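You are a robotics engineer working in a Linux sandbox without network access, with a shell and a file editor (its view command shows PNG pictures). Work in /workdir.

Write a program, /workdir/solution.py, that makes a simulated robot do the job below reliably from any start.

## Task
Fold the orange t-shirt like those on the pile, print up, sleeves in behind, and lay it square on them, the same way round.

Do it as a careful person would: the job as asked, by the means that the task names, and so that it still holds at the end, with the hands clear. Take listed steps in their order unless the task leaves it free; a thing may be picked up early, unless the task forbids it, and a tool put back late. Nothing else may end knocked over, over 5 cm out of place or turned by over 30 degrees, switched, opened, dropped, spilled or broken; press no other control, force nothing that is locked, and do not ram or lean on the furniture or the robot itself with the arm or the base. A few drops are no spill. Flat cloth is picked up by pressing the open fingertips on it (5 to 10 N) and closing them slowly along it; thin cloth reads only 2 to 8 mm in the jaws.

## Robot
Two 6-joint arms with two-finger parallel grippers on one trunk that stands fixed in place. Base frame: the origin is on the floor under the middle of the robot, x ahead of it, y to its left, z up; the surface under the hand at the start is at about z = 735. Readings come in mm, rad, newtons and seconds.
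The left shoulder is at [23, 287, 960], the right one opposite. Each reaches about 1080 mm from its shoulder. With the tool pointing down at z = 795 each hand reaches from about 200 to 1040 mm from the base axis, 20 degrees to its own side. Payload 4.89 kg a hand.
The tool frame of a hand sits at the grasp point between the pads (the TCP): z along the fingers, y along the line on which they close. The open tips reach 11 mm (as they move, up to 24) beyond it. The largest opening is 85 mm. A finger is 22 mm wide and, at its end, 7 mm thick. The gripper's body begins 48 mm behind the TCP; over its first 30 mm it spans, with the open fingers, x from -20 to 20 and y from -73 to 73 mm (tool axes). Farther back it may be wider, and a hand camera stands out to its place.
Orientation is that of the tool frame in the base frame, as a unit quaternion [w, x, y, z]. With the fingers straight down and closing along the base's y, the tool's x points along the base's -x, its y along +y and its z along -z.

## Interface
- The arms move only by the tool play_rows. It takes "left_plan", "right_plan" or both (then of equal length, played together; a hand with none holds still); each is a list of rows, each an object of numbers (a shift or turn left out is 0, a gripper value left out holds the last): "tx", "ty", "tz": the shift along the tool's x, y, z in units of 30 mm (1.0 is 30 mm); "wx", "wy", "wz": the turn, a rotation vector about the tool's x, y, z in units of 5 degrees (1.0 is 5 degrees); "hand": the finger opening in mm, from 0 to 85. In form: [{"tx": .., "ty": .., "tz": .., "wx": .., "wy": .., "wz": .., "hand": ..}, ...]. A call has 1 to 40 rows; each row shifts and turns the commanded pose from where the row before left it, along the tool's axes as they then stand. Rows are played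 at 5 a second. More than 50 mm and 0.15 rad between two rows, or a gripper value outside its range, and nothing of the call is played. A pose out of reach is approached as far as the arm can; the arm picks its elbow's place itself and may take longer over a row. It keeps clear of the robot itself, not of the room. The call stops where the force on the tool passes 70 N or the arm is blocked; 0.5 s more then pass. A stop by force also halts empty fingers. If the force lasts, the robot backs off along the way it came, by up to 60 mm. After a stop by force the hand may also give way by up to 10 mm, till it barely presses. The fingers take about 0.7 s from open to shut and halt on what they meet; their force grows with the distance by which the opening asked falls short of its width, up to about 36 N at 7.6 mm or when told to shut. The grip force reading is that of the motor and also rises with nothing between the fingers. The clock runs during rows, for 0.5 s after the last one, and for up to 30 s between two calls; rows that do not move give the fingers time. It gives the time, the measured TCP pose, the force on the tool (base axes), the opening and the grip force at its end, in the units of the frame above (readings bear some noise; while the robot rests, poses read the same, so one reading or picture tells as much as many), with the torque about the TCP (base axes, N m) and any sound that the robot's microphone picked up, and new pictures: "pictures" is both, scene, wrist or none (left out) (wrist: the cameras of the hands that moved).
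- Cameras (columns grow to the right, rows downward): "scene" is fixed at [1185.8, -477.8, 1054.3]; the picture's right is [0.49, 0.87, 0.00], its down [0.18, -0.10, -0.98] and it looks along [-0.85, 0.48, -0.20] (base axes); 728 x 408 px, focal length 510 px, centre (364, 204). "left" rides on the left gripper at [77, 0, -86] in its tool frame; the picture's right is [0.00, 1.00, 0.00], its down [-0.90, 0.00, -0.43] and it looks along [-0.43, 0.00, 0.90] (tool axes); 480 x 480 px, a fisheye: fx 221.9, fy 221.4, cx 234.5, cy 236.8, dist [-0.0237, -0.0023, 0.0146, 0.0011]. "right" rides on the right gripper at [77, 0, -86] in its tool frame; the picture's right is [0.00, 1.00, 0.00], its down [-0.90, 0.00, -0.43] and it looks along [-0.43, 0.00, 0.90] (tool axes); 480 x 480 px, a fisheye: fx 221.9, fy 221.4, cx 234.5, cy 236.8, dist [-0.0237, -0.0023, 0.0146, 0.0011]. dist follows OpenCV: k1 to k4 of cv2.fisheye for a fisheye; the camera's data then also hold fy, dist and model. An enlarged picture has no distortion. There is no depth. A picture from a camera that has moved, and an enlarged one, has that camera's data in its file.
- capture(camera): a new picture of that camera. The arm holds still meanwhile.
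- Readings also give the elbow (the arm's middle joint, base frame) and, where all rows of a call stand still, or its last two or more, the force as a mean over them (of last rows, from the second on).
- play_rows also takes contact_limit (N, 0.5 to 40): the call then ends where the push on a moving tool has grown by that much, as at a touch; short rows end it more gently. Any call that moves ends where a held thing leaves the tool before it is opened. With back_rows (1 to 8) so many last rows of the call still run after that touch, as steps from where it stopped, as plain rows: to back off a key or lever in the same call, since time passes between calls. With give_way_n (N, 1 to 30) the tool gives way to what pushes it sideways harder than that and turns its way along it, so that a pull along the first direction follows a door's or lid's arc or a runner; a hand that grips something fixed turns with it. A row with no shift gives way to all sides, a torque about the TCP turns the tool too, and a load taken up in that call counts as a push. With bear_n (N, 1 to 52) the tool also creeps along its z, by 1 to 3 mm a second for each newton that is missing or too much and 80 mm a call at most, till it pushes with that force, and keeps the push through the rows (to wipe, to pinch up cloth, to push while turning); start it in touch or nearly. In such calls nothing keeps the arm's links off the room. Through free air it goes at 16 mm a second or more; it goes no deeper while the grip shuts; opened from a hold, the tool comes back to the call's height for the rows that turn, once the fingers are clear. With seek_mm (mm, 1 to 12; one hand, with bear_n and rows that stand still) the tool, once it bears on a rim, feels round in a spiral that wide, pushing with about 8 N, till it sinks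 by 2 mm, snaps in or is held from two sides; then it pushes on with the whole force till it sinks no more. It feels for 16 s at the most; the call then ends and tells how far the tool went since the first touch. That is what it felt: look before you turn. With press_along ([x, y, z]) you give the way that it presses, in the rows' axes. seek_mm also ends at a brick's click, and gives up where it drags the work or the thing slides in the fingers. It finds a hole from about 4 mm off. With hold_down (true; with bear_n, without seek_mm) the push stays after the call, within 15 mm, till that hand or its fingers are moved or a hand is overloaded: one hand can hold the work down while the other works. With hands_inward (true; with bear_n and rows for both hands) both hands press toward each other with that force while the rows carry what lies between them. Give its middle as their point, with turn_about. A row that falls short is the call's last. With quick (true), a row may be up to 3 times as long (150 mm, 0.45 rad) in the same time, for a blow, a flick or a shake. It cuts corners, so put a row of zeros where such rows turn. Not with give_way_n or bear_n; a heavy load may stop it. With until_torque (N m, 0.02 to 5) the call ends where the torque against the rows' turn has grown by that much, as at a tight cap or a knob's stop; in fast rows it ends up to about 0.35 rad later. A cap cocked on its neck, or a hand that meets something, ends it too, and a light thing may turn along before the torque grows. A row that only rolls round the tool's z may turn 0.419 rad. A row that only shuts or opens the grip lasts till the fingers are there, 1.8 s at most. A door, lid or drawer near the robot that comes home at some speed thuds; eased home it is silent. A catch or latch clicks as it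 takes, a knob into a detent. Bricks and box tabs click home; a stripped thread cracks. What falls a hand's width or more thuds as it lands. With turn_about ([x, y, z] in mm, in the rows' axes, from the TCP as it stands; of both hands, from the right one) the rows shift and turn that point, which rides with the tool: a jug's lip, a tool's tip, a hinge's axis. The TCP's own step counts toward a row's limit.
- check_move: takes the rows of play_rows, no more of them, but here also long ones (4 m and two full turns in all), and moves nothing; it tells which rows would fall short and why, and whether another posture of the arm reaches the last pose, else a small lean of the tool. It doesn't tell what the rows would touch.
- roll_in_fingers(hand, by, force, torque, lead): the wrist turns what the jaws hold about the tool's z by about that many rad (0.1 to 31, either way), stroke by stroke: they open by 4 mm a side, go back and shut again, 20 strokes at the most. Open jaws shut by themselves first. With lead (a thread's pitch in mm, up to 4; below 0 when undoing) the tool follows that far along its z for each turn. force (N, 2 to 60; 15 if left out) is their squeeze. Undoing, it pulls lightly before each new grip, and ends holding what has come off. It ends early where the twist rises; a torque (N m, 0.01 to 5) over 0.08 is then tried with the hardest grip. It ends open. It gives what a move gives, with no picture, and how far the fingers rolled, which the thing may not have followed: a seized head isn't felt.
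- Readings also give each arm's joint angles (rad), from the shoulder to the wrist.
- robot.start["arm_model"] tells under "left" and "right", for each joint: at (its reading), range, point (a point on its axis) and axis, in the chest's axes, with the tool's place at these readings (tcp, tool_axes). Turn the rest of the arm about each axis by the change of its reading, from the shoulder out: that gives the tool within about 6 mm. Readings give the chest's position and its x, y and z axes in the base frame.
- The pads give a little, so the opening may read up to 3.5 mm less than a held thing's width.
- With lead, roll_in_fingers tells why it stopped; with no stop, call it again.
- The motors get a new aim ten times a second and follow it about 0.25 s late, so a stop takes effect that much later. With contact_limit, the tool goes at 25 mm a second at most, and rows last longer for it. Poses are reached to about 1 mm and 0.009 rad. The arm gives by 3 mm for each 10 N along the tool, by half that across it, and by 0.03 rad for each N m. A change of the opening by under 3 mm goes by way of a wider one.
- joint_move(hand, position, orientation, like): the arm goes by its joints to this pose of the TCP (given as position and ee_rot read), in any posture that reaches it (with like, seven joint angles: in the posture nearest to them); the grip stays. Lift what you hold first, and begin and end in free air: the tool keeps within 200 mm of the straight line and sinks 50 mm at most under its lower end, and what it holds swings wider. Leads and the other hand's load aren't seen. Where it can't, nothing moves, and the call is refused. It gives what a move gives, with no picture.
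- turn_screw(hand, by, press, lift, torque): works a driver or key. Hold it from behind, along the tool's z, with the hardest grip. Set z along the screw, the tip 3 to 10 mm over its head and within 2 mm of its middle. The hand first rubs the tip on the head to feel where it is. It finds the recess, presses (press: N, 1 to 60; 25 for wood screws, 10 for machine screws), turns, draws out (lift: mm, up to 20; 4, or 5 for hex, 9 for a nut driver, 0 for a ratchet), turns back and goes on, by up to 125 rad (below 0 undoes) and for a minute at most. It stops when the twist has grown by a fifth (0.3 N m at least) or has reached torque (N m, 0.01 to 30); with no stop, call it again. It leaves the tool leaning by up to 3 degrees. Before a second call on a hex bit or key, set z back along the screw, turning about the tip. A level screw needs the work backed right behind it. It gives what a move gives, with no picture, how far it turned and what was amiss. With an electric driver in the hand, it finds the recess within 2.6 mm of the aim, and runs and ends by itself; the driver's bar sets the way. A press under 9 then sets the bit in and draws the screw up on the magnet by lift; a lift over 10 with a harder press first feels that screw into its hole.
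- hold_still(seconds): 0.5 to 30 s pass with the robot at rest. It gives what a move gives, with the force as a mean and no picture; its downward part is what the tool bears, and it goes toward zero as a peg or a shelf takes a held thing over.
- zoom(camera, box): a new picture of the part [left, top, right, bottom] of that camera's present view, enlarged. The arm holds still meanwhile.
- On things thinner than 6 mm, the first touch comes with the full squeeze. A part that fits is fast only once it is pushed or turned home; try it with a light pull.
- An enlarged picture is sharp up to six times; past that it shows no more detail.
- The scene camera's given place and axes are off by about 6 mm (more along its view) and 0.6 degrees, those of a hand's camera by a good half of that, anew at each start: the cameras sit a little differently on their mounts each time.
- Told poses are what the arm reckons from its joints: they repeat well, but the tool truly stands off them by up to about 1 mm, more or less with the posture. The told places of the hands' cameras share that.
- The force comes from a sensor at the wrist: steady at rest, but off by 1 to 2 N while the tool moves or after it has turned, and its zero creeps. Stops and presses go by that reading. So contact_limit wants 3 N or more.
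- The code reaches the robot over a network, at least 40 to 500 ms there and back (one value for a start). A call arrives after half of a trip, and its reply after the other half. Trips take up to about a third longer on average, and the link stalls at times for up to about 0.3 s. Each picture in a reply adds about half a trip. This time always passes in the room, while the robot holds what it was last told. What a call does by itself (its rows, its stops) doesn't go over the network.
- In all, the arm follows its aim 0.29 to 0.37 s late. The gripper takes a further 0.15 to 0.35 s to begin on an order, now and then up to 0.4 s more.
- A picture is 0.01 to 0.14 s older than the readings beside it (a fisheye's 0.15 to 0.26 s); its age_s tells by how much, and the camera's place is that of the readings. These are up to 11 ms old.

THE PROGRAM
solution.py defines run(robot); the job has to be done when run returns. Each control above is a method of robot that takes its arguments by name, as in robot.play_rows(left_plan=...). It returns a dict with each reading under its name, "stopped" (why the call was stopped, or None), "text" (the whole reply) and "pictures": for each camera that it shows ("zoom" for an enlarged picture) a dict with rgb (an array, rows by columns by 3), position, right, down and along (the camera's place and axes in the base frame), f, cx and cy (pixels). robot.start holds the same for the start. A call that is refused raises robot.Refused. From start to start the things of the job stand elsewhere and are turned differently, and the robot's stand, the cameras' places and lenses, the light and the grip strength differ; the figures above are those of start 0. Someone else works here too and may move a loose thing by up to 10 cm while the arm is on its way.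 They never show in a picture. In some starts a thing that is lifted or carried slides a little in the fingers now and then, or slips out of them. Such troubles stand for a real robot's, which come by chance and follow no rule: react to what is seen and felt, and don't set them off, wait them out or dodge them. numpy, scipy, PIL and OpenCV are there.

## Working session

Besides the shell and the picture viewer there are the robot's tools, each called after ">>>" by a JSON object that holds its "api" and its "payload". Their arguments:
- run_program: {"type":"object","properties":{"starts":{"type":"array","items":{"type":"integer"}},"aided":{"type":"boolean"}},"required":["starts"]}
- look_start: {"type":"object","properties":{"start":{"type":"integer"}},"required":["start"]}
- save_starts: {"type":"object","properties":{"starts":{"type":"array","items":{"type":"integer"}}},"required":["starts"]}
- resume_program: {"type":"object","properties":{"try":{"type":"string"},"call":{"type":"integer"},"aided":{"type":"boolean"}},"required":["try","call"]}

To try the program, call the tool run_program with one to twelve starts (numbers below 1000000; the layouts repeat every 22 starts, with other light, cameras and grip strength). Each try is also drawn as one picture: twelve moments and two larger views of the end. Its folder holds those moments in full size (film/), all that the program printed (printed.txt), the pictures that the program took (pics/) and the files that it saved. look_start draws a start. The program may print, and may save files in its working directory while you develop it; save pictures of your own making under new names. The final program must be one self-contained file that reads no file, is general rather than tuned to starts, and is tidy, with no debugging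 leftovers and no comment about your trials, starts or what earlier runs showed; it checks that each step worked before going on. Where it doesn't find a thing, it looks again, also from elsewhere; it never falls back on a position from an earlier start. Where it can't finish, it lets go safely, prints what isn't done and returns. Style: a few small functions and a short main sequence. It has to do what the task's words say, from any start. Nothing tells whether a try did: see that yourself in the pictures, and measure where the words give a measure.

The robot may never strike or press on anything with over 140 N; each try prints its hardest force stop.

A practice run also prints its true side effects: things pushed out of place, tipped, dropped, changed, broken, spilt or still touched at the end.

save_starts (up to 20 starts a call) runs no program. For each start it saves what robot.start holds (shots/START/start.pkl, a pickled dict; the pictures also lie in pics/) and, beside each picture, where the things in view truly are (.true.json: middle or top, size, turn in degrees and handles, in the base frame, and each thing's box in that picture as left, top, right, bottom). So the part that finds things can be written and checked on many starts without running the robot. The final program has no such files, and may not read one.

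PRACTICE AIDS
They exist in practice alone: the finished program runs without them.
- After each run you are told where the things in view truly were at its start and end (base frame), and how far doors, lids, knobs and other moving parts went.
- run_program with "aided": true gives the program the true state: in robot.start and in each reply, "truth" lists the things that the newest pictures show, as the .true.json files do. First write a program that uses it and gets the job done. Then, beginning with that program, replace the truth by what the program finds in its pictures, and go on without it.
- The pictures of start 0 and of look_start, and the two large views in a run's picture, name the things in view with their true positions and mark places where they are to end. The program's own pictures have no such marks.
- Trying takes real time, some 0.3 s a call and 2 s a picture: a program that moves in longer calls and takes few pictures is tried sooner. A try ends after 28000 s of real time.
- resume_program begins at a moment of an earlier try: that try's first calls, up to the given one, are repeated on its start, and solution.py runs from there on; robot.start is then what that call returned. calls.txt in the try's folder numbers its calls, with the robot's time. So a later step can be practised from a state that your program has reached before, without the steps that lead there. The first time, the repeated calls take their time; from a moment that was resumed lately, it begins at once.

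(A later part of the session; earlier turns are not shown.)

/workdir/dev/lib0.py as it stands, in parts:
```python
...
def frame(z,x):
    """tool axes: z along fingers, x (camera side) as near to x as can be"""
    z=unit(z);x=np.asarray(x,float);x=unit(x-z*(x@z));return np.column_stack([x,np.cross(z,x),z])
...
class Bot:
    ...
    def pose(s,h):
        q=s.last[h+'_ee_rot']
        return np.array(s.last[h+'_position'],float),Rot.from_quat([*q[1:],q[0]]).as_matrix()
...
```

View /workdir/v/a.png

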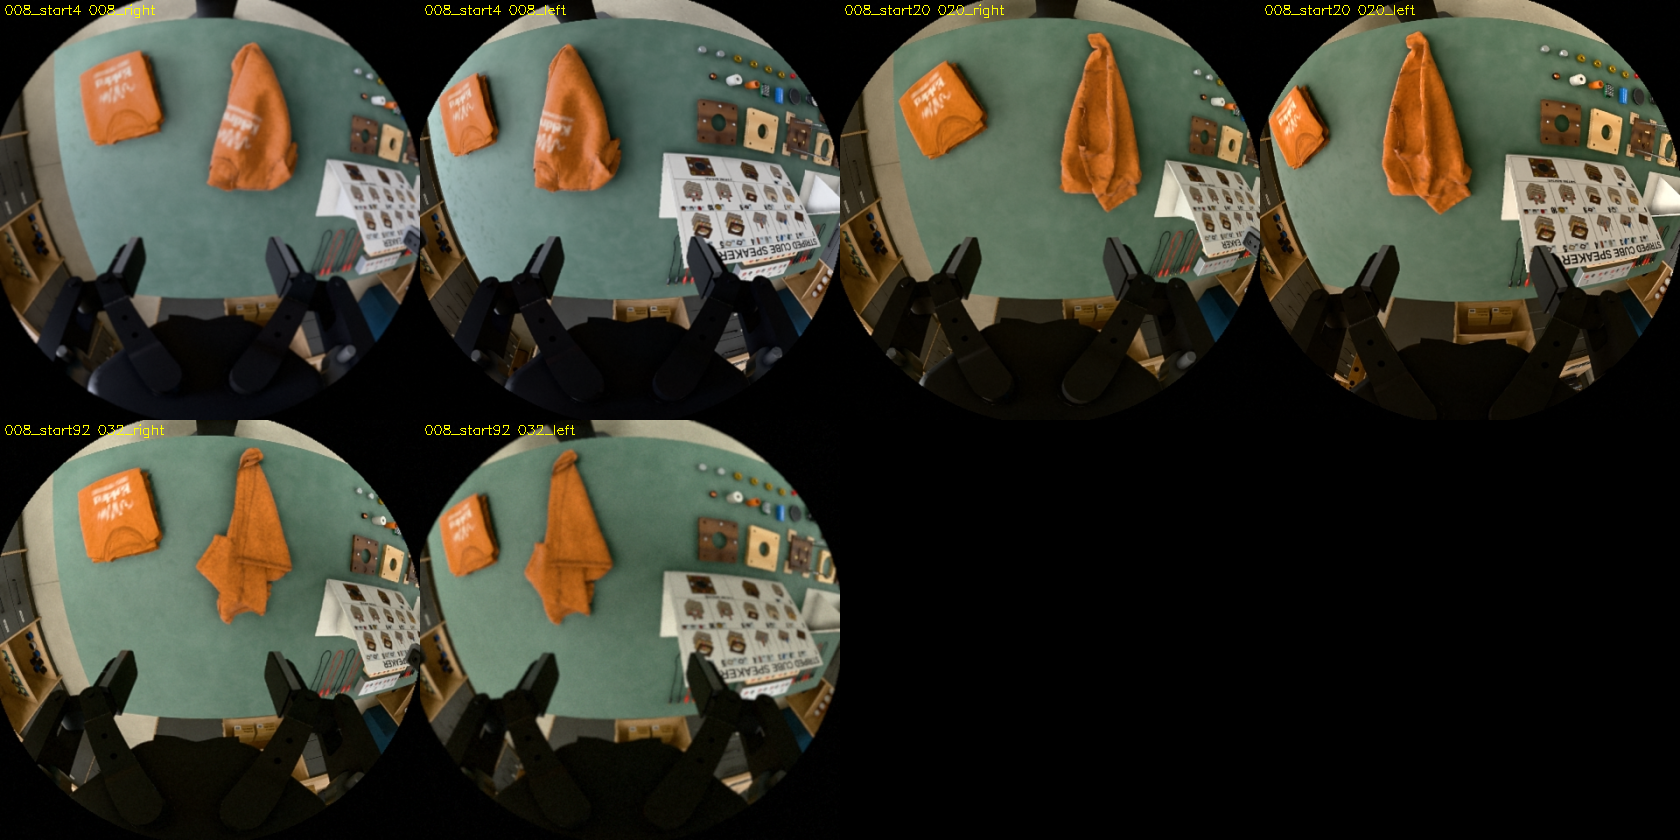

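```bash
cd /workdir && mkdir -p src
cat > src/a_base.py <<'E'
"""Fold the crumpled t-shirt like those on the pile and lay it square on them.

Lengths are in mm and angles in rad, in the base frame.
"""
from collections import namedtuple
from itertools import permutations, product

import cv2
import numpy as np
from scipy import ndimage, optimize
from scipy.spatial.transform import Rotation

TABLE = 735.0
UP = np.array([0.0, 0.0, 1.0])
DEG = np.pi / 180


class Setback(Exception):
    """A step did not work out; the shirt has to be looked at anew."""


# ---------------------------------------------------------------- geometry

def norm(v):
    return np.linalg.norm(v, axis=-1)


def unit(v):
    return v / (norm(v)[..., None] + 1e-9)


def dot(a, b):
    return (a * b).sum(-1)


def wrap(angle):
    return (angle + np.pi) % (2 * np.pi) - np.pi


def heading(v):
    return np.arctan2(v[..., 1], v[..., 0])


def toward(angle):
    return np.stack([np.cos(angle), np.sin(angle)], -1)


def at(xy, z):
    """Points of the plane, put at the height z."""
    xy = np.asarray(xy, float)
    return np.stack(np.broadcast_arrays(xy[..., 0], xy[..., 1], z), -1)


def turn(vector):
    vector = np.asarray(vector, float)
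    return Rotation.from_rotvec(vector.reshape(-1, 3)).as_matrix().reshape(vector.shape + (3,))


def placed(points, pose):
    """Points of a flat thing's own frame on the table; pose is (x, y, heading)."""
    points = np.asarray(points, float)
    return pose[:2] + points[..., :1] * toward(pose[2]) + points[..., 1:] * toward(pose[2] + np.pi / 2)


def relative(points, pose):
    return (points - pose[:2]) @ np.column_stack([toward(pose[2]), toward(pose[2] + np.pi / 2)])


# ---------------------------------------------------------------- arm model

HANDS = ("left", "right")
MIRROR = {"left": np.array([1.0, -1.0, 1.0]), "right": np.ones(3)}
SHOULDER = np.array([60.0, -420.0, 960.0])
UPPER_ARM, FOREARM, WRIST_SIDE, WRIST_OUT, TOOL = 425.0, 392.0, 134.0, 100.0, 242.0
FINGERTIP = 24.0
JOINT_LOW = np.array([-1.5, -1.2, 0.12, -1.0, 0.3, -3.0])
JOINT_HIGH = np.array([1.7, 1.9, 2.7, 4.65, 2.8, 3.0])
CAMERA = np.array([77.0, 0.0, -86.0])
PARKED = np.array([-0.35, -0.25, 1.6, 1.35, np.pi / 2, 0.0])
HAND_BALLS = np.array([[0, 0, -285], [0, 0, -242], [0, 0, -190], [0, 0, -140], [0, 0, -95],
                       [0, 36, -50], [0, -36, -50], [84, 0, -98]])
BALL_RADII = np.array([65, 65, 55, 48, 48, 48, 52, 52, 52, 45, 52, 45, 48, 48, 32, 32, 28])


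def joints_for(hand, tcp, axes):
    """Joint angles that put the tool at these poses; the elbow comes out straight where it can't."""
    z, x = axes[..., 2] * MIRROR[hand], axes[..., 0] * MIRROR[hand]
    wrist = tcp * MIRROR[hand] - TOOL * z - SHOULDER
    q0 = heading(wrist) - np.arcsin(np.minimum(1, WRIST_SIDE / norm(wrist[..., :2])))
    ahead, side = at(toward(q0), 0), at(toward(q0 + np.pi / 2), 0)
    link = unit(np.cross(z, side))
    wrist = wrist - WRIST_OUT * link
    out, high = dot(wrist, ahead), wrist[..., 2]
    q2 = np.arccos(np.clip((out**2 + high**2 - UPPER_ARM**2 - FOREARM**2) / (2 * UPPER_ARM * FOREARM), -1, 1))
    q1 = np.arctan2(out, high) - np.arctan2(FOREARM * np.sin(q2), UPPER_ARM + FOREARM * np.cos(q2))
    q3 = wrap(q1 + q2 + np.arctan2(link[..., 2], dot(link, ahead)) - 1.8) + 1.8
    q4 = np.arccos(np.clip(dot(z, side), -1, 1))
    q5 = np.arctan2(dot(np.cross(x, link), z), -dot(link, x))
    return np.stack([q0, q1, q2, q3, q4, q5], -1)


def arm_at(hand, q):
    """For joint angles q: the TCP, the tool's axes, and the middles of balls that cover the arm."""
    q0, q1, q2, q3, q4, q5 = np.moveaxis(q, -1, 0)[..., None]
    ahead = at(toward(q0[..., 0]), 0)
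    side = np.cross(UP, ahead)
    elbow = SHOULDER + UPPER_ARM * (np.sin(q1) * ahead + np.cos(q1) * UP)
    fore = FOREARM * (np.sin(q1 + q2) * ahead + np.cos(q1 + q2) * UP)
    link = np.cos(q3 - q1 - q2) * ahead + np.sin(q3 - q1 - q2) * UP
    z = np.cos(q4) * side + np.sin(q4) * np.cross(side, link)
    x = -np.cos(q5) * link - np.sin(q5) * np.cross(z, link)
    wrist = elbow + fore + WRIST_SIDE * side
    arm = [elbow + 40 * side, elbow + 150 * side, (elbow + SHOULDER) / 2 + 138 * side, elbow + fore / 4,
           elbow + fore / 2, elbow + fore * 3 / 4, elbow + fore, wrist - 30 * link, wrist + 30 * link]
    tcp, x, z = (v * MIRROR[hand] for v in (wrist + WRIST_OUT * link + TOOL * z, x, z))
    axes = np.stack([x, np.cross(z, x), z], -1)
    on_hand = tcp[..., None, :] + HAND_BALLS @ np.swapaxes(axes, -1, -2)
    return tcp, axes, np.concatenate([np.stack(arm, -2) * MIRROR[hand], on_hand], -2)


def gap_between(balls, others):
    gaps = norm(balls[..., :, None, :] - others[..., None, :, :]) - BALL_RADII - BALL_RADII[:, None]
    return gaps.min((-1, -2))


E
cat > /tmp/t.py <<'E'
exec(open('/workdir/src/a_base.py').read())
for h,q,p in [('left',[0.244,0.305,2.433,2.957,1.2,1.0],None),('left',[0.272,0.113,1.585,1.696,1.571,0.272],[540.9,146.8,1090.9]),('right',[-0.361,-0.033,2.644,2.73,1.44,0.749],[410.5,-375.8,820.1]),('right',PARKED,0)]:
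    t,a,b=arm_at(h,np.array(q));print(t.round(1),p,joints_for(h,t,a).round(3),b.shape,len(BALL_RADII))
import pickle
for s in range(0,22,3):
    d=pickle.load(open(f'/workdir/shots/{s}/start.pkl','rb'));print(d['left_position'],d['right_position'],d['chest position'])
E
python3 /tmp/t.py
```

```text
[421.9 101.4 806.4] None [0.244 0.305 2.433 2.957 1.2   1.   ] (17, 3) 17
[ 540.6  146.9 1090.4] [540.9, 146.8, 1090.9] [0.272 0.113 1.585 1.696 1.571 0.272] (17, 3) 17
[ 410.5 -375.4  820.3] [410.5, -375.8, 820.1] [-0.361 -0.033  2.644  2.73   1.44   0.749] (17, 3) 17
[ 460.4 -423.5 1215.6] 0 [-0.35  -0.25   1.6    1.35   1.571 -0.   ] (17, 3) 17
[540.9, 146.8, 1090.9] [526.4, -310.4, 1065.5] [0.0, 0.0, 960.1]
[544.1, 313.7, 1063.0] [621.8, -151.9, 1007.6] [-0.0, -0.0, 960.0]
[453.0, 455.4, 1059.0] [558.6, -45.9, 1024.3] [0.1, 0.1, 959.9]
[546.3, 123.2, 1034.7] [528.6, -399.2, 1031.1] [-0.2, -0.1, 960.0]
[654.2, 313.6, 1038.0] [674.8, -334.3, 1080.2] [0.1, 0.1, 960.0]
[612.4, 228.7, 1074.4] [606.8, -168.2, 1088.8] [-0.0, -0.1, 960.1]
[584.2, 312.8, 1020.7] [546.8, -125.9, 1080.7] [-0.1, 0.1, 960.1]
[525.0, 196.0, 1011.2] [532.3, -176.8, 1065.2] [-0.2, 0.1, 960.0]
```

```bash
cd /workdir && cat > src/b_arms.py <<'E'
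# ---------------------------------------------------------------- moving

def rows_along(start, tcps, axes, counts):
    """Rows that lead from the pose start through the given poses, so many for each."""
    rows = []
    here, facing = start
    for goal, goal_axes, count in zip(tcps, axes, counts):
        spin = Rotation.from_matrix(facing.T @ goal_axes).as_rotvec() / count
        for _ in range(count):
            step = np.r_[facing.T @ (goal - here) / count / 30, spin / (5 * DEG)]
            rows.append(dict(zip(("tx", "ty", "tz", "wx", "wy", "wz"), step.tolist())))
            facing = facing @ turn(spin)
        here = goal
    return rows


class Arms:
    """The robot's two arms and their newest readings."""

    def __init__(self, robot):
        self.robot = robot
        self.state = robot.start

    def pose(self, hand):
        axes = Rotation.from_quat(np.roll(self.state[hand + "_ee_rot"], -1)).as_matrix()
        return np.array(self.state[hand + "_position"]), axes

    def joints(self, hand):
        return np.delete(self.state[hand + "_joint angles"], 2)

    def push(self, hand):
        return self.state[hand + "_ft_force"][2]

    def holds(self, hand):
        return 0.3 < self.state[hand + "_width"] < 25

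    def picture(self, hand):
        return self.robot.capture(camera=hand)["pictures"][hand]

    def play(self, rows, **options):
        """Play rows for one hand or both; tell whether they ran to their end."""
        for first in range(0, max(map(len, rows.values())), 40):
            plans = {hand + "_plan": plan[first:first + 40] for hand, plan in rows.items()}
            self.state = self.robot.play_rows(**plans, **options)
            if self.state["stopped"] or "out of reach" in self.state["text"]:
                return False
        return True

    def move(self, paths, speed=240, opening=None, **options):
        """Lead each hand through its (TCPs, axes), in step with the other."""
        counts = 1
        for hand, (tcps, axes) in paths.items():
            here, facing = self.pose(hand)
            spins = Rotation.from_matrix(np.swapaxes([facing, *axes[:-1]], 1, 2) @ axes).magnitude()
            shifts = norm(np.diff([here, *tcps], axis=0))
            counts = np.maximum(counts, np.ceil(np.maximum(shifts * 5 / speed, spins / 0.147)).astype(int))
        rows = {hand: rows_along(self.pose(hand), *path, counts) for hand, path in paths.items()}
        if opening is not None:
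            for plan in rows.values():
                plan[0]["hand"] = opening
        return self.play(rows, **options)

    def shift(self, shifts, **options):
        """Move each hand by its vector without turning it."""
        return self.move({hand: ([self.pose(hand)[0] + by], [self.pose(hand)[1]]) for hand, by in shifts.items()},
                         **options)

    def swing(self, goals, **options):
        """Move each arm evenly by its joints to the given angles."""
        for count in range(2, 200):
            paths = {hand: arm_at(hand, np.linspace(self.joints(hand), q, count))[:2] for hand, q in goals.items()}
            if all(norm(np.diff(tcps, axis=0)).max() < 45 and norm(np.diff(axes, axis=0).reshape(-1, 9)).max() < 0.2
                   for tcps, axes in paths.values()):
                return self.move({hand: (tcps[1:], axes[1:]) for hand, (tcps, axes) in paths.items()}, **options)

    def set_fingers(self, hands, opening):
        return self.play({hand: [{"hand": opening}] for hand in hands})


E
cat > dev/e.py <<'E'
import pickle
def run(robot):
    a=Arms(robot);V=[]
    a.shift({h:UP*100 for h in HANDS})
    for q in ([-.9,.05,1.05,1.1,1.571,0],[-.35,.55,.6,1.0,1.571,0],[.2,.0,1.1,1.1,1.571,0.],[-.2,-.35,1.4,1.15,1.571,0]):
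        ok=a.swing({h:np.array(q) for h in HANDS})
        if not ok: print(a.state['text'][-300:])
        V+=[a.picture(h) for h in HANDS]
    T=[t for t in robot.start['truth'] if t['name'].startswith('folded')]
    W=[]
    if T:
        c=np.array(T[0]['centre'][:2]);e=unit(c-SHOULDER[:2])
        for d in (e,toward(heading(e)+2),toward(heading(e)-2)):
            R=np.column_stack([-at(d,0),np.cross(-UP,-at(d,0)),-UP])
            ok=a.swing({'right':joints_for('right',at(c+d*20,1020),R)});W.append(a.picture('right'))
    pickle.dump((V,W),open('views.pkl','wb'))
E
cat src/a_base.py src/b_arms.py dev/e.py > solution.py; python3 - <<'E'
exec(open('/workdir/src/a_base.py').read())
for q in ([-.9,.05,1.05,1.1,1.571,0],[-.35,.55,.6,1.0,1.571,0],[.2,.0,1.1,1.1,1.571,0.],[-.2,-.35,1.4,1.15,1.571,0]):
    print(arm_at('left',np.array(q))[0].round(),gap_between(*[arm_at(h,np.array(q))[2] for h in HANDS]))
E
```

```text
[ 457.  705. 1320.] 556.7945334977676
[ 710.  515. 1228.] 546.9051607878712
[ 474.  199. 1321.] 264.3085836044165
[ 398.  352. 1323.] 358.0752404000995
```

>>> {"api": "run_program", "payload": {"starts": [0,1,2,3,4,5,6,7,8,9,10], "aided": true}}

```text
start 0: the program ran to its end; ended at 34 s after 19 calls; force stops 0; side effects: none; picture: runs/021_start0/film.png
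truly, at the start (base frame, mm): orange t-shirt middle [796.0, -135.0, 765.0], its own corners (two of the hem, then the upper outer ends) [[747.0, -71.0, 737.0], [770.0, -151.0, 740.0], [735.0, -196.0, 736.0], [806.0, -30.0, 736.0]], the middle of its top edge [860.0, -214.0, 744.0], 17% lying open; folded orange t-shirt middle [584.0, -417.0, 766.0], turned -143.0 degrees; folded orange t-shirt middle [587.0, -426.0, 745.0], turned -145.0 degrees
truly, at the end (base frame, mm): orange t-shirt middle [796.0, -135.0, 765.0], its own corners (two of the hem, then the upper outer ends) [[747.0, -71.0, 737.0], [770.0, -151.0, 740.0], [735.0, -196.0, 736.0], [806.0, -30.0, 736.0]], the middle of its top edge [860.0, -214.0, 744.0], 17% lying open; folded orange t-shirt middle [584.0, -417.0, 766.0], turned -143.0 degrees; folded orange t-shirt middle [587.0, -426.0, 745.0], turned -145.0 degrees

start 1: the program ran to its end; ended at 27 s after 19 calls; force stops 0; side effects: none; picture: runs/021_start1/film.png
truly, at the start (base frame, mm): orange t-shirt middle [661.0, -32.0, 765.0], its own corners (two of the hem, then the upper outer ends) [[583.0, -13.0, 737.0], [651.0, -61.0, 740.0], [652.0, -117.0, 736.0], [603.0, 56.0, 736.0]], the middle of its top edge [761.0, -53.0, 744.0], 18% lying open; folded orange t-shirt middle [654.0, -336.0, 766.0], turned -76.0 degrees; folded orange t-shirt middle [664.0, -323.0, 745.0], turned -79.0 degrees; aluminium knob middle [540.0, 420.0, 743.0], turned -90.0 degrees; copper dome tweeter middle [615.0, 450.0, 744.0], turned -90.0 degrees; felt damper middle [615.0, 510.0, 755.0], turned -90.0 degrees; walnut front plate middle [745.0, 470.0, 745.0], turned -88.0 degrees; leaflet middle [939.0,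 530.0, 868.0], turned -90.0 degrees
truly, at the end (base frame, mm): orange t-shirt middle [661.0, -32.0, 765.0], its own corners (two of the hem, then the upper outer ends) [[583.0, -13.0, 737.0], [651.0, -61.0, 740.0], [652.0, -117.0, 736.0], [603.0, 56.0, 736.0]], the middle of its top edge [761.0, -53.0, 744.0], 18% lying open; folded orange t-shirt middle [654.0, -336.0, 766.0], turned -76.0 degrees; folded orange t-shirt middle [664.0, -323.0, 745.0], turned -79.0 degrees

start 2: the program ran to its end; ended at 28 s after 19 calls; force stops 0; side effects: none; picture: runs/021_start2/film.png
truly, at the start (base frame, mm): orange t-shirt middle [781.0, 8.0, 765.0], its own corners (two of the hem, then the upper outer ends) [[740.0, 77.0, 737.0], [752.0, -5.0, 740.0], [712.0, -45.0, 736.0], [804.0, 110.0, 736.0]], the middle of its top edge [834.0, -79.0, 744.0], 18% lying open; folded orange t-shirt middle [593.0, -234.0, 766.0], turned -120.0 degrees; folded orange t-shirt middle [609.0, -232.0, 745.0], turned -122.0 degrees
truly, at the end (base frame, mm): orange t-shirt middle [781.0, 8.0, 765.0], its own corners (two of the hem, then the upper outer ends) [[740.0, 77.0, 737.0], [752.0, -5.0, 740.0], [712.0, -45.0, 736.0], [804.0, 110.0, 736.0]], the middle of its top edge [834.0, -79.0, 744.0], 18% lying open; folded orange t-shirt middle [593.0, -234.0, 766.0], turned -120.0 degrees; folded orange t-shirt middle [609.0, -232.0, 745.0], turned -122.0 degrees

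start 3: the program ran to its end; ended at 35 s after 19 calls; force stops 0; side effects: none; picture: runs/021_start3/film.png
truly, at the start (base frame, mm): orange t-shirt middle [797.0, -26.0, 765.0], its own corners (two of the hem, then the upper outer ends) [[764.0, 47.0, 737.0], [768.0, -36.0, 740.0], [723.0, -71.0, 736.0], [831.0, 73.0, 736.0]], the middle of its top edge [841.0, -119.0, 744.0], 18% lying open; folded orange t-shirt middle [645.0, -224.0, 766.0], turned -136.0 degrees; folded orange t-shirt middle [653.0, -229.0, 745.0], turned -139.0 degrees
truly, at the end (base frame, mm): orange t-shirt middle [797.0, -26.0, 765.0], its own corners (two of the hem, then the upper outer ends) [[764.0, 47.0, 737.0], [768.0, -36.0, 740.0], [723.0, -71.0, 736.0], [831.0, 73.0, 736.0]], the middle of its top edge [841.0, -119.0, 744.0], 18% lying open; folded orange t-shirt middle [645.0, -224.0, 766.0], turned -136.0 degrees; folded orange t-shirt middle [653.0, -229.0, 745.0], turned -139.0 degrees

start 4: the program ran to its end; ended at 28 s after 19 calls; force stops 0; side effects: none; picture: runs/021_start4/film.png
truly, at the start (base frame, mm): orange t-shirt middle [498.0, 18.0, 765.0], its own corners (two of the hem, then the upper outer ends) [[420.0, 36.0, 737.0], [488.0, -11.0, 740.0], [490.0, -68.0, 736.0], [439.0, 105.0, 736.0]], the middle of its top edge [598.0, -2.0, 744.0], 18% lying open; leaflet middle [739.0, 530.0, 868.0], turned -90.0 degrees; folded orange t-shirt middle [479.0, -273.0, 766.0], turned -79.0 degrees; walnut front plate middle [545.0, 470.0, 745.0], turned -88.0 degrees; folded orange t-shirt middle [490.0, -261.0, 745.0], turned -82.0 degrees; copper dome tweeter middle [415.0, 450.0, 744.0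], turned -90.0 degrees; felt damper middle [415.0, 510.0, 755.0], turned -90.0 degrees; aluminium knob middle [340.0, 420.0, 743.0], turned -90.0 degrees
truly, at the end (base frame, mm): orange t-shirt middle [498.0, 18.0, 765.0], its own corners (two of the hem, then the upper outer ends) [[420.0, 36.0, 737.0], [488.0, -11.0, 740.0], [490.0, -68.0, 736.0], [439.0, 105.0, 736.0]], the middle of its top edge [598.0, -2.0, 744.0], 18% lying open; folded orange t-shirt middle [479.0, -273.0, 766.0], turned -79.0 degrees; folded orange t-shirt middle [490.0, -261.0, 745.0], turned -82.0 degrees

start 5: the program ran to its end; ended at 33 s after 19 calls; force stops 0; side effects: none; picture: runs/021_start5/film.png
truly, at the start (base frame, mm): orange t-shirt middle [722.0, 80.0, 765.0], its own corners (two of the hem, then the upper outer ends) [[713.0, 160.0, 737.0], [691.0, 80.0, 740.0], [638.0, 61.0, 736.0], [786.0, 164.0, 736.0]], the middle of its top edge [734.0, -21.0, 744.0], 18% lying open; folded orange t-shirt middle [521.0, -242.0, 766.0], turned -136.0 degrees; folded orange t-shirt middle [529.0, -246.0, 745.0], turned -138.0 degrees
truly, at the end (base frame, mm): orange t-shirt middle [722.0, 80.0, 765.0], its own corners (two of the hem, then the upper outer ends) [[713.0, 160.0, 737.0], [691.0, 80.0, 740.0], [638.0, 61.0, 736.0], [786.0, 164.0, 736.0]], the middle of its top edge [734.0, -21.0, 744.0], 18% lying open; folded orange t-shirt middle [521.0, -242.0, 766.0], turned -136.0 degrees; folded orange t-shirt middle [529.0, -246.0, 745.0], turned -138.0 degrees

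start 6: the program ran to its end; ended at 31 s after 19 calls; force stops 0; side effects: none; picture: runs/021_start6/film.png
truly, at the start (base frame, mm): orange t-shirt middle [790.0, 231.0, 765.0], its own corners (two of the hem, then the upper outer ends) [[725.0, 278.0, 737.0], [769.0, 208.0, 740.0], [748.0, 156.0, 736.0], [771.0, 334.0, 736.0]], the middle of its top edge [873.0, 172.0, 744.0], 18% lying open; folded orange t-shirt middle [518.0, -22.0, 766.0], turned -136.0 degrees; folded orange t-shirt middle [526.0, -27.0, 745.0], turned -139.0 degrees
truly, at the end (base frame, mm): orange t-shirt middle [790.0, 231.0, 765.0], its own corners (two of the hem, then the upper outer ends) [[725.0, 278.0, 737.0], [769.0, 208.0, 740.0], [748.0, 156.0, 736.0], [771.0, 334.0, 736.0]], the middle of its top edge [873.0, 172.0, 744.0], 18% lying open; folded orange t-shirt middle [518.0, -22.0, 766.0], turned -136.0 degrees; folded orange t-shirt middle [526.0, -27.0, 745.0], turned -139.0 degrees

start 7: the program ran to its end; ended at 27 s after 19 calls; force stops 0; side effects: none; picture: runs/021_start7/film.png
truly, at the start (base frame, mm): orange t-shirt middle [770.0, 67.0, 765.0], its own corners (two of the hem, then the upper outer ends) [[690.0, 76.0, 737.0], [762.0, 37.0, 740.0], [770.0, -20.0, 736.0], [702.0, 147.0, 736.0]], the middle of its top edge [871.0, 56.0, 744.0], 18% lying open; folded orange t-shirt middle [721.0, -161.0, 766.0], turned -90.0 degrees; folded orange t-shirt middle [730.0, -158.0, 745.0], turned -93.0 degrees; aluminium knob middle [640.0, 520.0, 743.0], turned -90.0 degrees; copper dome tweeter middle [715.0, 550.0, 744.0], turned -90.0 degrees; felt damper middle [715.0, 610.0, 755.0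], turned -90.0 degrees
truly, at the end (base frame, mm): orange t-shirt middle [770.0, 67.0, 765.0], its own corners (two of the hem, then the upper outer ends) [[690.0, 76.0, 737.0], [762.0, 37.0, 740.0], [770.0, -20.0, 736.0], [702.0, 147.0, 736.0]], the middle of its top edge [871.0, 56.0, 744.0], 18% lying open; folded orange t-shirt middle [721.0, -161.0, 766.0], turned -90.0 degrees; folded orange t-shirt middle [730.0, -158.0, 745.0], turned -93.0 degrees

start 8: the program ran to its end; ended at 33 s after 19 calls; force stops 0; side effects: none; picture: runs/021_start8/film.png
truly, at the start (base frame, mm): orange t-shirt middle [489.0, 542.0, 765.0], its own corners (two of the hem, then the upper outer ends) [[417.0, 577.0, 737.0], [473.0, 516.0, 740.0], [461.0, 460.0, 736.0], [452.0, 640.0, 736.0]], the middle of its top edge [582.0, 499.0, 744.0], 18% lying open; folded orange t-shirt middle [470.0, 191.0, 766.0], turned -72.0 degrees; folded orange t-shirt middle [479.0, 205.0, 745.0], turned -75.0 degrees
truly, at the end (base frame, mm): orange t-shirt middle [489.0, 542.0, 765.0], its own corners (two of the hem, then the upper outer ends) [[417.0, 577.0, 737.0], [473.0, 516.0, 740.0], [461.0, 460.0, 736.0], [452.0, 640.0, 736.0]], the middle of its top edge [582.0, 499.0, 744.0], 18% lying open; folded orange t-shirt middle [470.0, 191.0, 766.0], turned -72.0 degrees; folded orange t-shirt middle [479.0, 205.0, 745.0], turned -75.0 degrees

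start 9: the program ran to its end; ended at 33 s after 19 calls; force stops 0; side effects: none; picture: runs/021_start9/film.png
truly, at the start (base frame, mm): orange t-shirt middle [696.0, -87.0, 765.0], its own corners (two of the hem, then the upper outer ends) [[616.0, -96.0, 737.0], [696.0, -117.0, 740.0], [716.0, -171.0, 736.0], [612.0, -24.0, 736.0]], the middle of its top edge [797.0, -73.0, 744.0], 18% lying open; folded orange t-shirt middle [664.0, -391.0, 766.0], turned -80.0 degrees; folded orange t-shirt middle [675.0, -379.0, 745.0], turned -83.0 degrees; aluminium knob middle [540.0, 320.0, 743.0], turned -90.0 degrees; copper dome tweeter middle [615.0, 350.0, 744.0], turned -90.0 degrees; felt damper middle [615.0, 410.0, 755.0], turned -90.0 degrees; walnut front plate middle [745.0, 370.0, 745.0], turned -88.0 degrees
truly, at the end (base frame, mm): orange t-shirt middle [696.0, -87.0, 765.0], its own corners (two of the hem, then the upper outer ends) [[616.0, -96.0, 737.0], [696.0, -117.0, 740.0], [716.0, -171.0, 736.0], [612.0, -24.0, 736.0]], the middle of its top edge [797.0, -73.0, 744.0], 18% lying open; folded orange t-shirt middle [664.0, -391.0, 766.0], turned -80.0 degrees; folded orange t-shirt middle [675.0, -379.0, 745.0], turned -83.0 degrees

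start 10: the program ran to its end; ended at 33 s after 19 calls; force stops 0; side effects: none; picture: runs/021_start10/film.png
truly, at the start (base frame, mm): orange t-shirt middle [617.0, 392.0, 765.0], its own corners (two of the hem, then the upper outer ends) [[546.0, 432.0, 737.0], [598.0, 367.0, 740.0], [584.0, 313.0, 736.0], [585.0, 492.0, 736.0]], the middle of its top edge [706.0, 344.0, 744.0], 18% lying open; folded orange t-shirt middle [517.0, 187.0, 766.0], turned -96.0 degrees; folded orange t-shirt middle [527.0, 185.0, 745.0], turned -98.0 degrees; aluminium knob middle [440.0, 870.0, 743.0], turned -90.0 degrees; copper dome tweeter middle [515.0, 900.0, 744.0], turned -90.0 degrees
truly, at the end (base frame, mm): orange t-shirt middle [617.0, 392.0, 765.0], its own corners (two of the hem, then the upper outer ends) [[546.0, 432.0, 737.0], [598.0, 367.0, 740.0], [584.0, 313.0, 736.0], [585.0, 492.0, 736.0]], the middle of its top edge [706.0, 344.0, 744.0], 18% lying open; folded orange t-shirt middle [517.0, 187.0, 766.0], turned -96.0 degrees; folded orange t-shirt middle [527.0, 185.0, 745.0], turned -98.0 degrees
```

>>> {"api": "run_program", "payload": {"starts": [11,12,13,14,15,16,17,18,19,20,21], "aided": true}}

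```text
start 11: the program ran to its end; ended at 31 s after 19 calls; force stops 0; side effects: none; picture: runs/022_start11/film.png
truly, at the start (base frame, mm): orange t-shirt middle [746.0, -104.0, 765.0], its own corners (two of the hem, then the upper outer ends) [[683.0, -54.0, 737.0], [724.0, -126.0, 740.0], [700.0, -177.0, 736.0], [731.0, 0.0, 736.0]], the middle of its top edge [827.0, -166.0, 744.0], 18% lying open; folded orange t-shirt middle [542.0, -403.0, 766.0], turned -125.0 degrees; folded orange t-shirt middle [559.0, -402.0, 745.0], turned -128.0 degrees
truly, at the end (base frame, mm): orange t-shirt middle [746.0, -104.0, 765.0], its own corners (two of the hem, then the upper outer ends) [[683.0, -54.0, 737.0], [724.0, -126.0, 740.0], [700.0, -177.0, 736.0], [731.0, 0.0, 736.0]], the middle of its top edge [827.0, -166.0, 744.0], 18% lying open; folded orange t-shirt middle [542.0, -403.0, 766.0], turned -125.0 degrees; folded orange t-shirt middle [559.0, -402.0, 745.0], turned -128.0 degrees

start 12: the program ran to its end; ended at 31 s after 19 calls; force stops 0; side effects: none; picture: runs/022_start12/film.png
truly, at the start (base frame, mm): orange t-shirt middle [795.0, -36.0, 765.0], its own corners (two of the hem, then the upper outer ends) [[716.0, -23.0, 737.0], [787.0, -65.0, 740.0], [792.0, -122.0, 736.0], [732.0, 48.0, 736.0]], the middle of its top edge [896.0, -51.0, 744.0], 18% lying open; aluminium knob middle [640.0, 420.0, 743.0], turned -90.0 degrees; copper dome tweeter middle [715.0, 450.0, 744.0], turned -90.0 degrees; felt damper middle [715.0, 510.0, 755.0], turned -90.0 degrees; folded orange t-shirt middle [831.0, -369.0, 766.0], turned -83.0 degrees; folded orange t-shirt middle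 [843.0, -359.0, 745.0], turned -85.0 degrees; walnut front plate middle [845.0, 470.0, 745.0], turned -88.0 degrees
truly, at the end (base frame, mm): orange t-shirt middle [795.0, -36.0, 765.0], its own corners (two of the hem, then the upper outer ends) [[716.0, -23.0, 737.0], [787.0, -65.0, 740.0], [792.0, -122.0, 736.0], [732.0, 48.0, 736.0]], the middle of its top edge [896.0, -51.0, 744.0], 18% lying open; folded orange t-shirt middle [831.0, -369.0, 766.0], turned -83.0 degrees; folded orange t-shirt middle [843.0, -359.0, 745.0], turned -85.0 degrees

start 13: the program ran to its end; ended at 29 s after 19 calls; force stops 0; side effects: none; picture: runs/022_start13/film.png
truly, at the start (base frame, mm): orange t-shirt middle [697.0, 71.0, 765.0], its own corners (two of the hem, then the upper outer ends) [[677.0, 149.0, 737.0], [667.0, 67.0, 740.0], [616.0, 40.0, 736.0], [748.0, 163.0, 736.0]], the middle of its top edge [724.0, -27.0, 744.0], 17% lying open; folded orange t-shirt middle [468.0, -142.0, 766.0], turned -147.0 degrees; folded orange t-shirt middle [472.0, -152.0, 745.0], turned -149.0 degrees
truly, at the end (base frame, mm): orange t-shirt middle [697.0, 71.0, 765.0], its own corners (two of the hem, then the upper outer ends) [[677.0, 149.0, 737.0], [667.0, 67.0, 740.0], [616.0, 40.0, 736.0], [748.0, 163.0, 736.0]], the middle of its top edge [724.0, -27.0, 744.0], 17% lying open; folded orange t-shirt middle [468.0, -142.0, 766.0], turned -147.0 degrees; folded orange t-shirt middle [472.0, -152.0, 745.0], turned -149.0 degrees

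start 14: the program ran to its end; ended at 28 s after 19 calls; force stops 0; side effects: none; picture: runs/022_start14/film.png
truly, at the start (base frame, mm): orange t-shirt middle [762.0, 34.0, 765.0], its own corners (two of the hem, then the upper outer ends) [[697.0, 81.0, 737.0], [741.0, 11.0, 740.0], [720.0, -42.0, 736.0], [743.0, 137.0, 736.0]], the middle of its top edge [845.0, -25.0, 744.0], 18% lying open; folded orange t-shirt middle [569.0, -185.0, 766.0], turned -162.0 degrees; folded orange t-shirt middle [579.0, -189.0, 745.0], turned -165.0 degrees; aluminium knob middle [926.0, 445.0, 743.0], turned -135.0 degrees
truly, at the end (base frame, mm): orange t-shirt middle [762.0, 34.0, 765.0], its own corners (two of the hem, then the upper outer ends) [[697.0, 81.0, 737.0], [741.0, 11.0, 740.0], [720.0, -42.0, 736.0], [743.0, 137.0, 736.0]], the middle of its top edge [845.0, -25.0, 744.0], 18% lying open; folded orange t-shirt middle [569.0, -185.0, 766.0], turned -162.0 degrees; folded orange t-shirt middle [579.0, -189.0, 745.0], turned -165.0 degrees

start 15: the program ran to its end; ended at 31 s after 19 calls; force stops 0; side effects: none; picture: runs/022_start15/film.png
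truly, at the start (base frame, mm): orange t-shirt middle [670.0, 10.0, 765.0], its own corners (two of the hem, then the upper outer ends) [[596.0, 40.0, 737.0], [656.0, -17.0, 740.0], [648.0, -73.0, 736.0], [626.0, 106.0, 736.0]], the middle of its top edge [765.0, -26.0, 744.0], 18% lying open; folded orange t-shirt middle [797.0, -209.0, 766.0], turned -105.0 degrees; folded orange t-shirt middle [807.0, -211.0, 745.0], turned -107.0 degrees; aluminium knob middle [590.0, 470.0, 743.0], turned -90.0 degrees; copper dome tweeter middle [665.0, 500.0, 744.0], turned -90.0 degrees
truly, at the end (base frame, mm): orange t-shirt middle [670.0, 10.0, 765.0], its own corners (two of the hem, then the upper outer ends) [[596.0, 40.0, 737.0], [656.0, -17.0, 740.0], [648.0, -73.0, 736.0], [626.0, 106.0, 736.0]], the middle of its top edge [765.0, -26.0, 744.0], 18% lying open; folded orange t-shirt middle [797.0, -209.0, 766.0], turned -105.0 degrees; folded orange t-shirt middle [807.0, -211.0, 745.0], turned -107.0 degrees

start 16: the program ran to its end; ended at 27 s after 19 calls; force stops 0; side effects: none; picture: runs/022_start16/film.png
truly, at the start (base frame, mm): orange t-shirt middle [719.0, 51.0, 765.0], its own corners (two of the hem, then the upper outer ends) [[671.0, 116.0, 737.0], [693.0, 36.0, 740.0], [657.0, -8.0, 736.0], [732.0, 155.0, 736.0]], the middle of its top edge [781.0, -30.0, 744.0], 18% lying open; folded orange t-shirt middle [601.0, -192.0, 766.0], turned -125.0 degrees; folded orange t-shirt middle [618.0, -192.0, 745.0], turned -128.0 degrees
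truly, at the end (base frame, mm): orange t-shirt middle [719.0, 51.0, 765.0], its own corners (two of the hem, then the upper outer ends) [[671.0, 116.0, 737.0], [693.0, 36.0, 740.0], [657.0, -8.0, 736.0], [732.0, 155.0, 736.0]], the middle of its top edge [781.0, -30.0, 744.0], 18% lying open; folded orange t-shirt middle [601.0, -192.0, 766.0], turned -125.0 degrees; folded orange t-shirt middle [618.0, -192.0, 745.0], turned -128.0 degrees

start 17: the program ran to its end; ended at 31 s after 19 calls; force stops 0; side effects: none; picture: runs/022_start17/film.png
truly, at the start (base frame, mm): orange t-shirt middle [767.0, -55.0, 765.0], its own corners (two of the hem, then the upper outer ends) [[721.0, 10.0, 737.0], [740.0, -70.0, 740.0], [704.0, -113.0, 736.0], [782.0, 49.0, 736.0]], the middle of its top edge [828.0, -137.0, 744.0], 18% lying open; folded orange t-shirt middle [526.0, -249.0, 766.0], turned -137.0 degrees; folded orange t-shirt middle [533.0, -254.0, 745.0], turned -140.0 degrees; aluminium knob middle [962.0, 410.0, 743.0], turned -135.0 degrees
truly, at the end (base frame, mm): orange t-shirt middle [767.0, -55.0, 765.0], its own corners (two of the hem, then the upper outer ends) [[721.0, 10.0, 737.0], [740.0, -70.0, 740.0], [704.0, -113.0, 736.0], [782.0, 49.0, 736.0]], the middle of its top edge [828.0, -137.0, 744.0], 18% lying open; folded orange t-shirt middle [526.0, -249.0, 766.0], turned -137.0 degrees; folded orange t-shirt middle [533.0, -254.0, 745.0], turned -140.0 degrees

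start 18: the program ran to its end; ended at 28 s after 19 calls; force stops 0; side effects: none; picture: runs/022_start18/film.png
truly, at the start (base frame, mm): orange t-shirt middle [776.0, 64.0, 765.0], its own corners (two of the hem, then the upper outer ends) [[735.0, 133.0, 737.0], [748.0, 52.0, 740.0], [708.0, 12.0, 736.0], [799.0, 167.0, 736.0]], the middle of its top edge [830.0, -23.0, 744.0], 17% lying open; folded orange t-shirt middle [558.0, -104.0, 766.0], turned -140.0 degrees; folded orange t-shirt middle [564.0, -112.0, 745.0], turned -142.0 degrees
truly, at the end (base frame, mm): orange t-shirt middle [776.0, 64.0, 765.0], its own corners (two of the hem, then the upper outer ends) [[735.0, 133.0, 737.0], [748.0, 52.0, 740.0], [708.0, 12.0, 736.0], [799.0, 167.0, 736.0]], the middle of its top edge [830.0, -23.0, 744.0], 17% lying open; folded orange t-shirt middle [558.0, -104.0, 766.0], turned -140.0 degrees; folded orange t-shirt middle [564.0, -112.0, 745.0], turned -142.0 degrees

start 19: the program ran to its end; ended at 36 s after 19 calls; force stops 0; side effects: none; picture: runs/022_start19/film.png
truly, at the start (base frame, mm): orange t-shirt middle [800.0, -128.0, 765.0], its own corners (two of the hem, then the upper outer ends) [[747.0, -68.0, 737.0], [775.0, -146.0, 740.0], [743.0, -193.0, 736.0], [803.0, -23.0, 736.0]], the middle of its top edge [869.0, -203.0, 744.0], 18% lying open; folded orange t-shirt middle [618.0, -381.0, 766.0], turned -145.0 degrees; folded orange t-shirt middle [621.0, -390.0, 745.0], turned -148.0 degrees
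truly, at the end (base frame, mm): orange t-shirt middle [800.0, -128.0, 765.0], its own corners (two of the hem, then the upper outer ends) [[747.0, -68.0, 737.0], [775.0, -146.0, 740.0], [743.0, -193.0, 736.0], [803.0, -23.0, 736.0]], the middle of its top edge [869.0, -203.0, 744.0], 18% lying open; folded orange t-shirt middle [618.0, -381.0, 766.0], turned -145.0 degrees; folded orange t-shirt middle [621.0, -390.0, 745.0], turned -148.0 degrees

start 20: the program ran to its end; ended at 28 s after 19 calls; force stops 0; side effects: none; picture: runs/022_start20/film.png
truly, at the start (base frame, mm): orange t-shirt middle [478.0, 19.0, 765.0], its own corners (two of the hem, then the upper outer ends) [[409.0, 61.0, 737.0], [458.0, -6.0, 740.0], [441.0, -60.0, 736.0], [450.0, 120.0, 736.0]], the middle of its top edge [565.0, -33.0, 744.0], 18% lying open; folded orange t-shirt middle [504.0, -329.0, 766.0], turned -63.0 degrees; folded orange t-shirt middle [511.0, -320.0, 745.0], turned -65.0 degrees; leaflet middle [738.0, 530.0, 868.0], turned -90.0 degrees; walnut front plate middle [545.0, 470.0, 745.0], turned -88.0 degrees; copper dome tweeter middle [415.0, 450.0, 744.0], turned -90.0 degrees; felt damper middle [415.0, 510.0, 755.0], turned -90.0 degrees; aluminium knob middle [340.0, 420.0, 743.0], turned -90.0 degrees
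truly, at the end (base frame, mm): orange t-shirt middle [478.0, 19.0, 765.0], its own corners (two of the hem, then the upper outer ends) [[409.0, 61.0, 737.0], [458.0, -6.0, 740.0], [441.0, -60.0, 736.0], [450.0, 120.0, 736.0]], the middle of its top edge [565.0, -33.0, 744.0], 18% lying open; folded orange t-shirt middle [504.0, -329.0, 766.0], turned -63.0 degrees; folded orange t-shirt middle [511.0, -320.0, 745.0], turned -65.0 degrees

start 21: the program ran to its end; ended at 16 s after 13 calls; force stops 0; side effects: none; picture: runs/022_start21/film.png
truly, at the start (base frame, mm): orange t-shirt middle [801.0, -36.0, 765.0], its own corners (two of the hem, then the upper outer ends) [[728.0, -2.0, 737.0], [785.0, -63.0, 740.0], [774.0, -118.0, 736.0], [763.0, 61.0, 736.0]], the middle of its top edge [894.0, -78.0, 744.0], 18% lying open; aluminium knob middle [640.0, 420.0, 743.0], turned -90.0 degrees; copper dome tweeter middle [715.0, 450.0, 744.0], turned -90.0 degrees; felt damper middle [715.0, 510.0, 755.0], turned -90.0 degrees
truly, at the end (base frame, mm): orange t-shirt middle [801.0, -36.0, 765.0], its own corners (two of the hem, then the upper outer ends) [[728.0, -2.0, 737.0], [785.0, -63.0, 740.0], [774.0, -118.0, 736.0], [763.0, 61.0, 736.0]], the middle of its top edge [894.0, -78.0, 744.0], 18% lying open
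```

```bash
cd /workdir && cat > src/c_vision.py <<'E'
# ---------------------------------------------------------------- seeing

CELL = 2.5
CORNER = np.array([150.0, -850.0])
GROUND = CORNER + CELL * np.moveaxis(np.mgrid[:460, :820], 0, -1)


def colours_at(picture, points):
    """The colours that a hand camera shows at a grid of points; black where it can't see."""
    x, y, z = ((points - picture["position"]) @ np.array(picture[axis]) for axis in ("right", "down", "along"))
    radius = np.hypot(x, y) + 1e-9
    angle = np.arctan2(radius, z)
    bent = angle * np.polyval([*picture["dist"][::-1], 1], angle**2) / radius
    u, v = picture["f"] * bent * x, picture["fy"] * bent * y
    seen = (angle < 1.05) & ((v < 22) | ((abs(u) < 50) & (v < 110)))
    colours = cv2.remap(cv2.GaussianBlur(picture["rgb"], (0, 0), 0.7), np.float32(u + picture["cx"]),
                        np.float32(v + picture["cy"]), cv2.INTER_LINEAR)
    return np.moveaxis(np.float32(colours) * seen[..., None], -1, 0)


def is_orange(colours):
    r, g, b = colours + 3
    return (r > 25) & (g < 0.76 * r) & (b < 0.64 * r) & (g - b < 0.56 * (r - b)) & (g - b > 0.1 * (r - b))


def is_table(colours):
    r, g, b = colours
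    return (g > 20) & (g > 1.1 * r + 2) & (g > b)


def value_at(grid, xy, cell=CELL):
    """A map of the table, read at these points."""
    index = np.moveaxis((np.asarray(xy) - CORNER) / cell, -1, 0)
    return ndimage.map_coordinates(grid, index.reshape(2, -1), order=1, mode="nearest").reshape(index.shape[1:])


def depth_in(mask):
    """How far each cell lies inside the mask; below zero outside."""
    inside, outside = (cv2.distanceTransform(np.uint8(m), cv2.DIST_L2, 0) for m in (mask, ~mask))
    return np.where(mask, inside - 0.5, 0.5 - outside) * CELL


E
cat > /tmp/t.py <<'E'
import pickle,glob
for f in 'a_base','b_arms','c_vision': exec(open(f'/workdir/src/{f}.py').read())
ims=[]
for s in range(22):
    V,W=pickle.load(open(glob.glob(f'/workdir/runs/02[12]_start{s}/views.pkl')[0],'rb'))
    C=[colours_at(p,at(GROUND,TABLE)) for p in V]
    d=np.array([np.where(c.sum(0)>0,norm(GROUND-p['position'][:2]),1e5) for c,p in zip(C,V)])
    im=np.moveaxis(np.take_along_axis(np.array(C),d.argmin(0)[None,None],0)[0],0,-1).astype('u1')[:,:,::-1].copy()
    g=np.any([is_table(c) for c in C],0)
    im[~g]=im[~g]*.7+[60,0,30]
    for h in HANDS: im[abs(norm(GROUND-(SHOULDER*MIRROR[h])[:2])-926)<3]=255;im[abs(norm(GROUND-(SHOULDER*MIRROR[h])[:2])-1050)<3]=(0,255,255)
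    im=cv2.resize(im[::-1,::-1],None,fx=.55,fy=.55,interpolation=cv2.INTER_AREA);cv2.putText(im,str(s),(5,20),0,.7,(0,255,255),2);ims.append(im)
ims+=[ims[0]*0]*2
cv2.imwrite('/workdir/v/a.png',np.vstack([np.hstack(ims[i:i+4]) for i in range(0,24,4)]))
E
python3 /tmp/t.py
```

```text
(no output)
```

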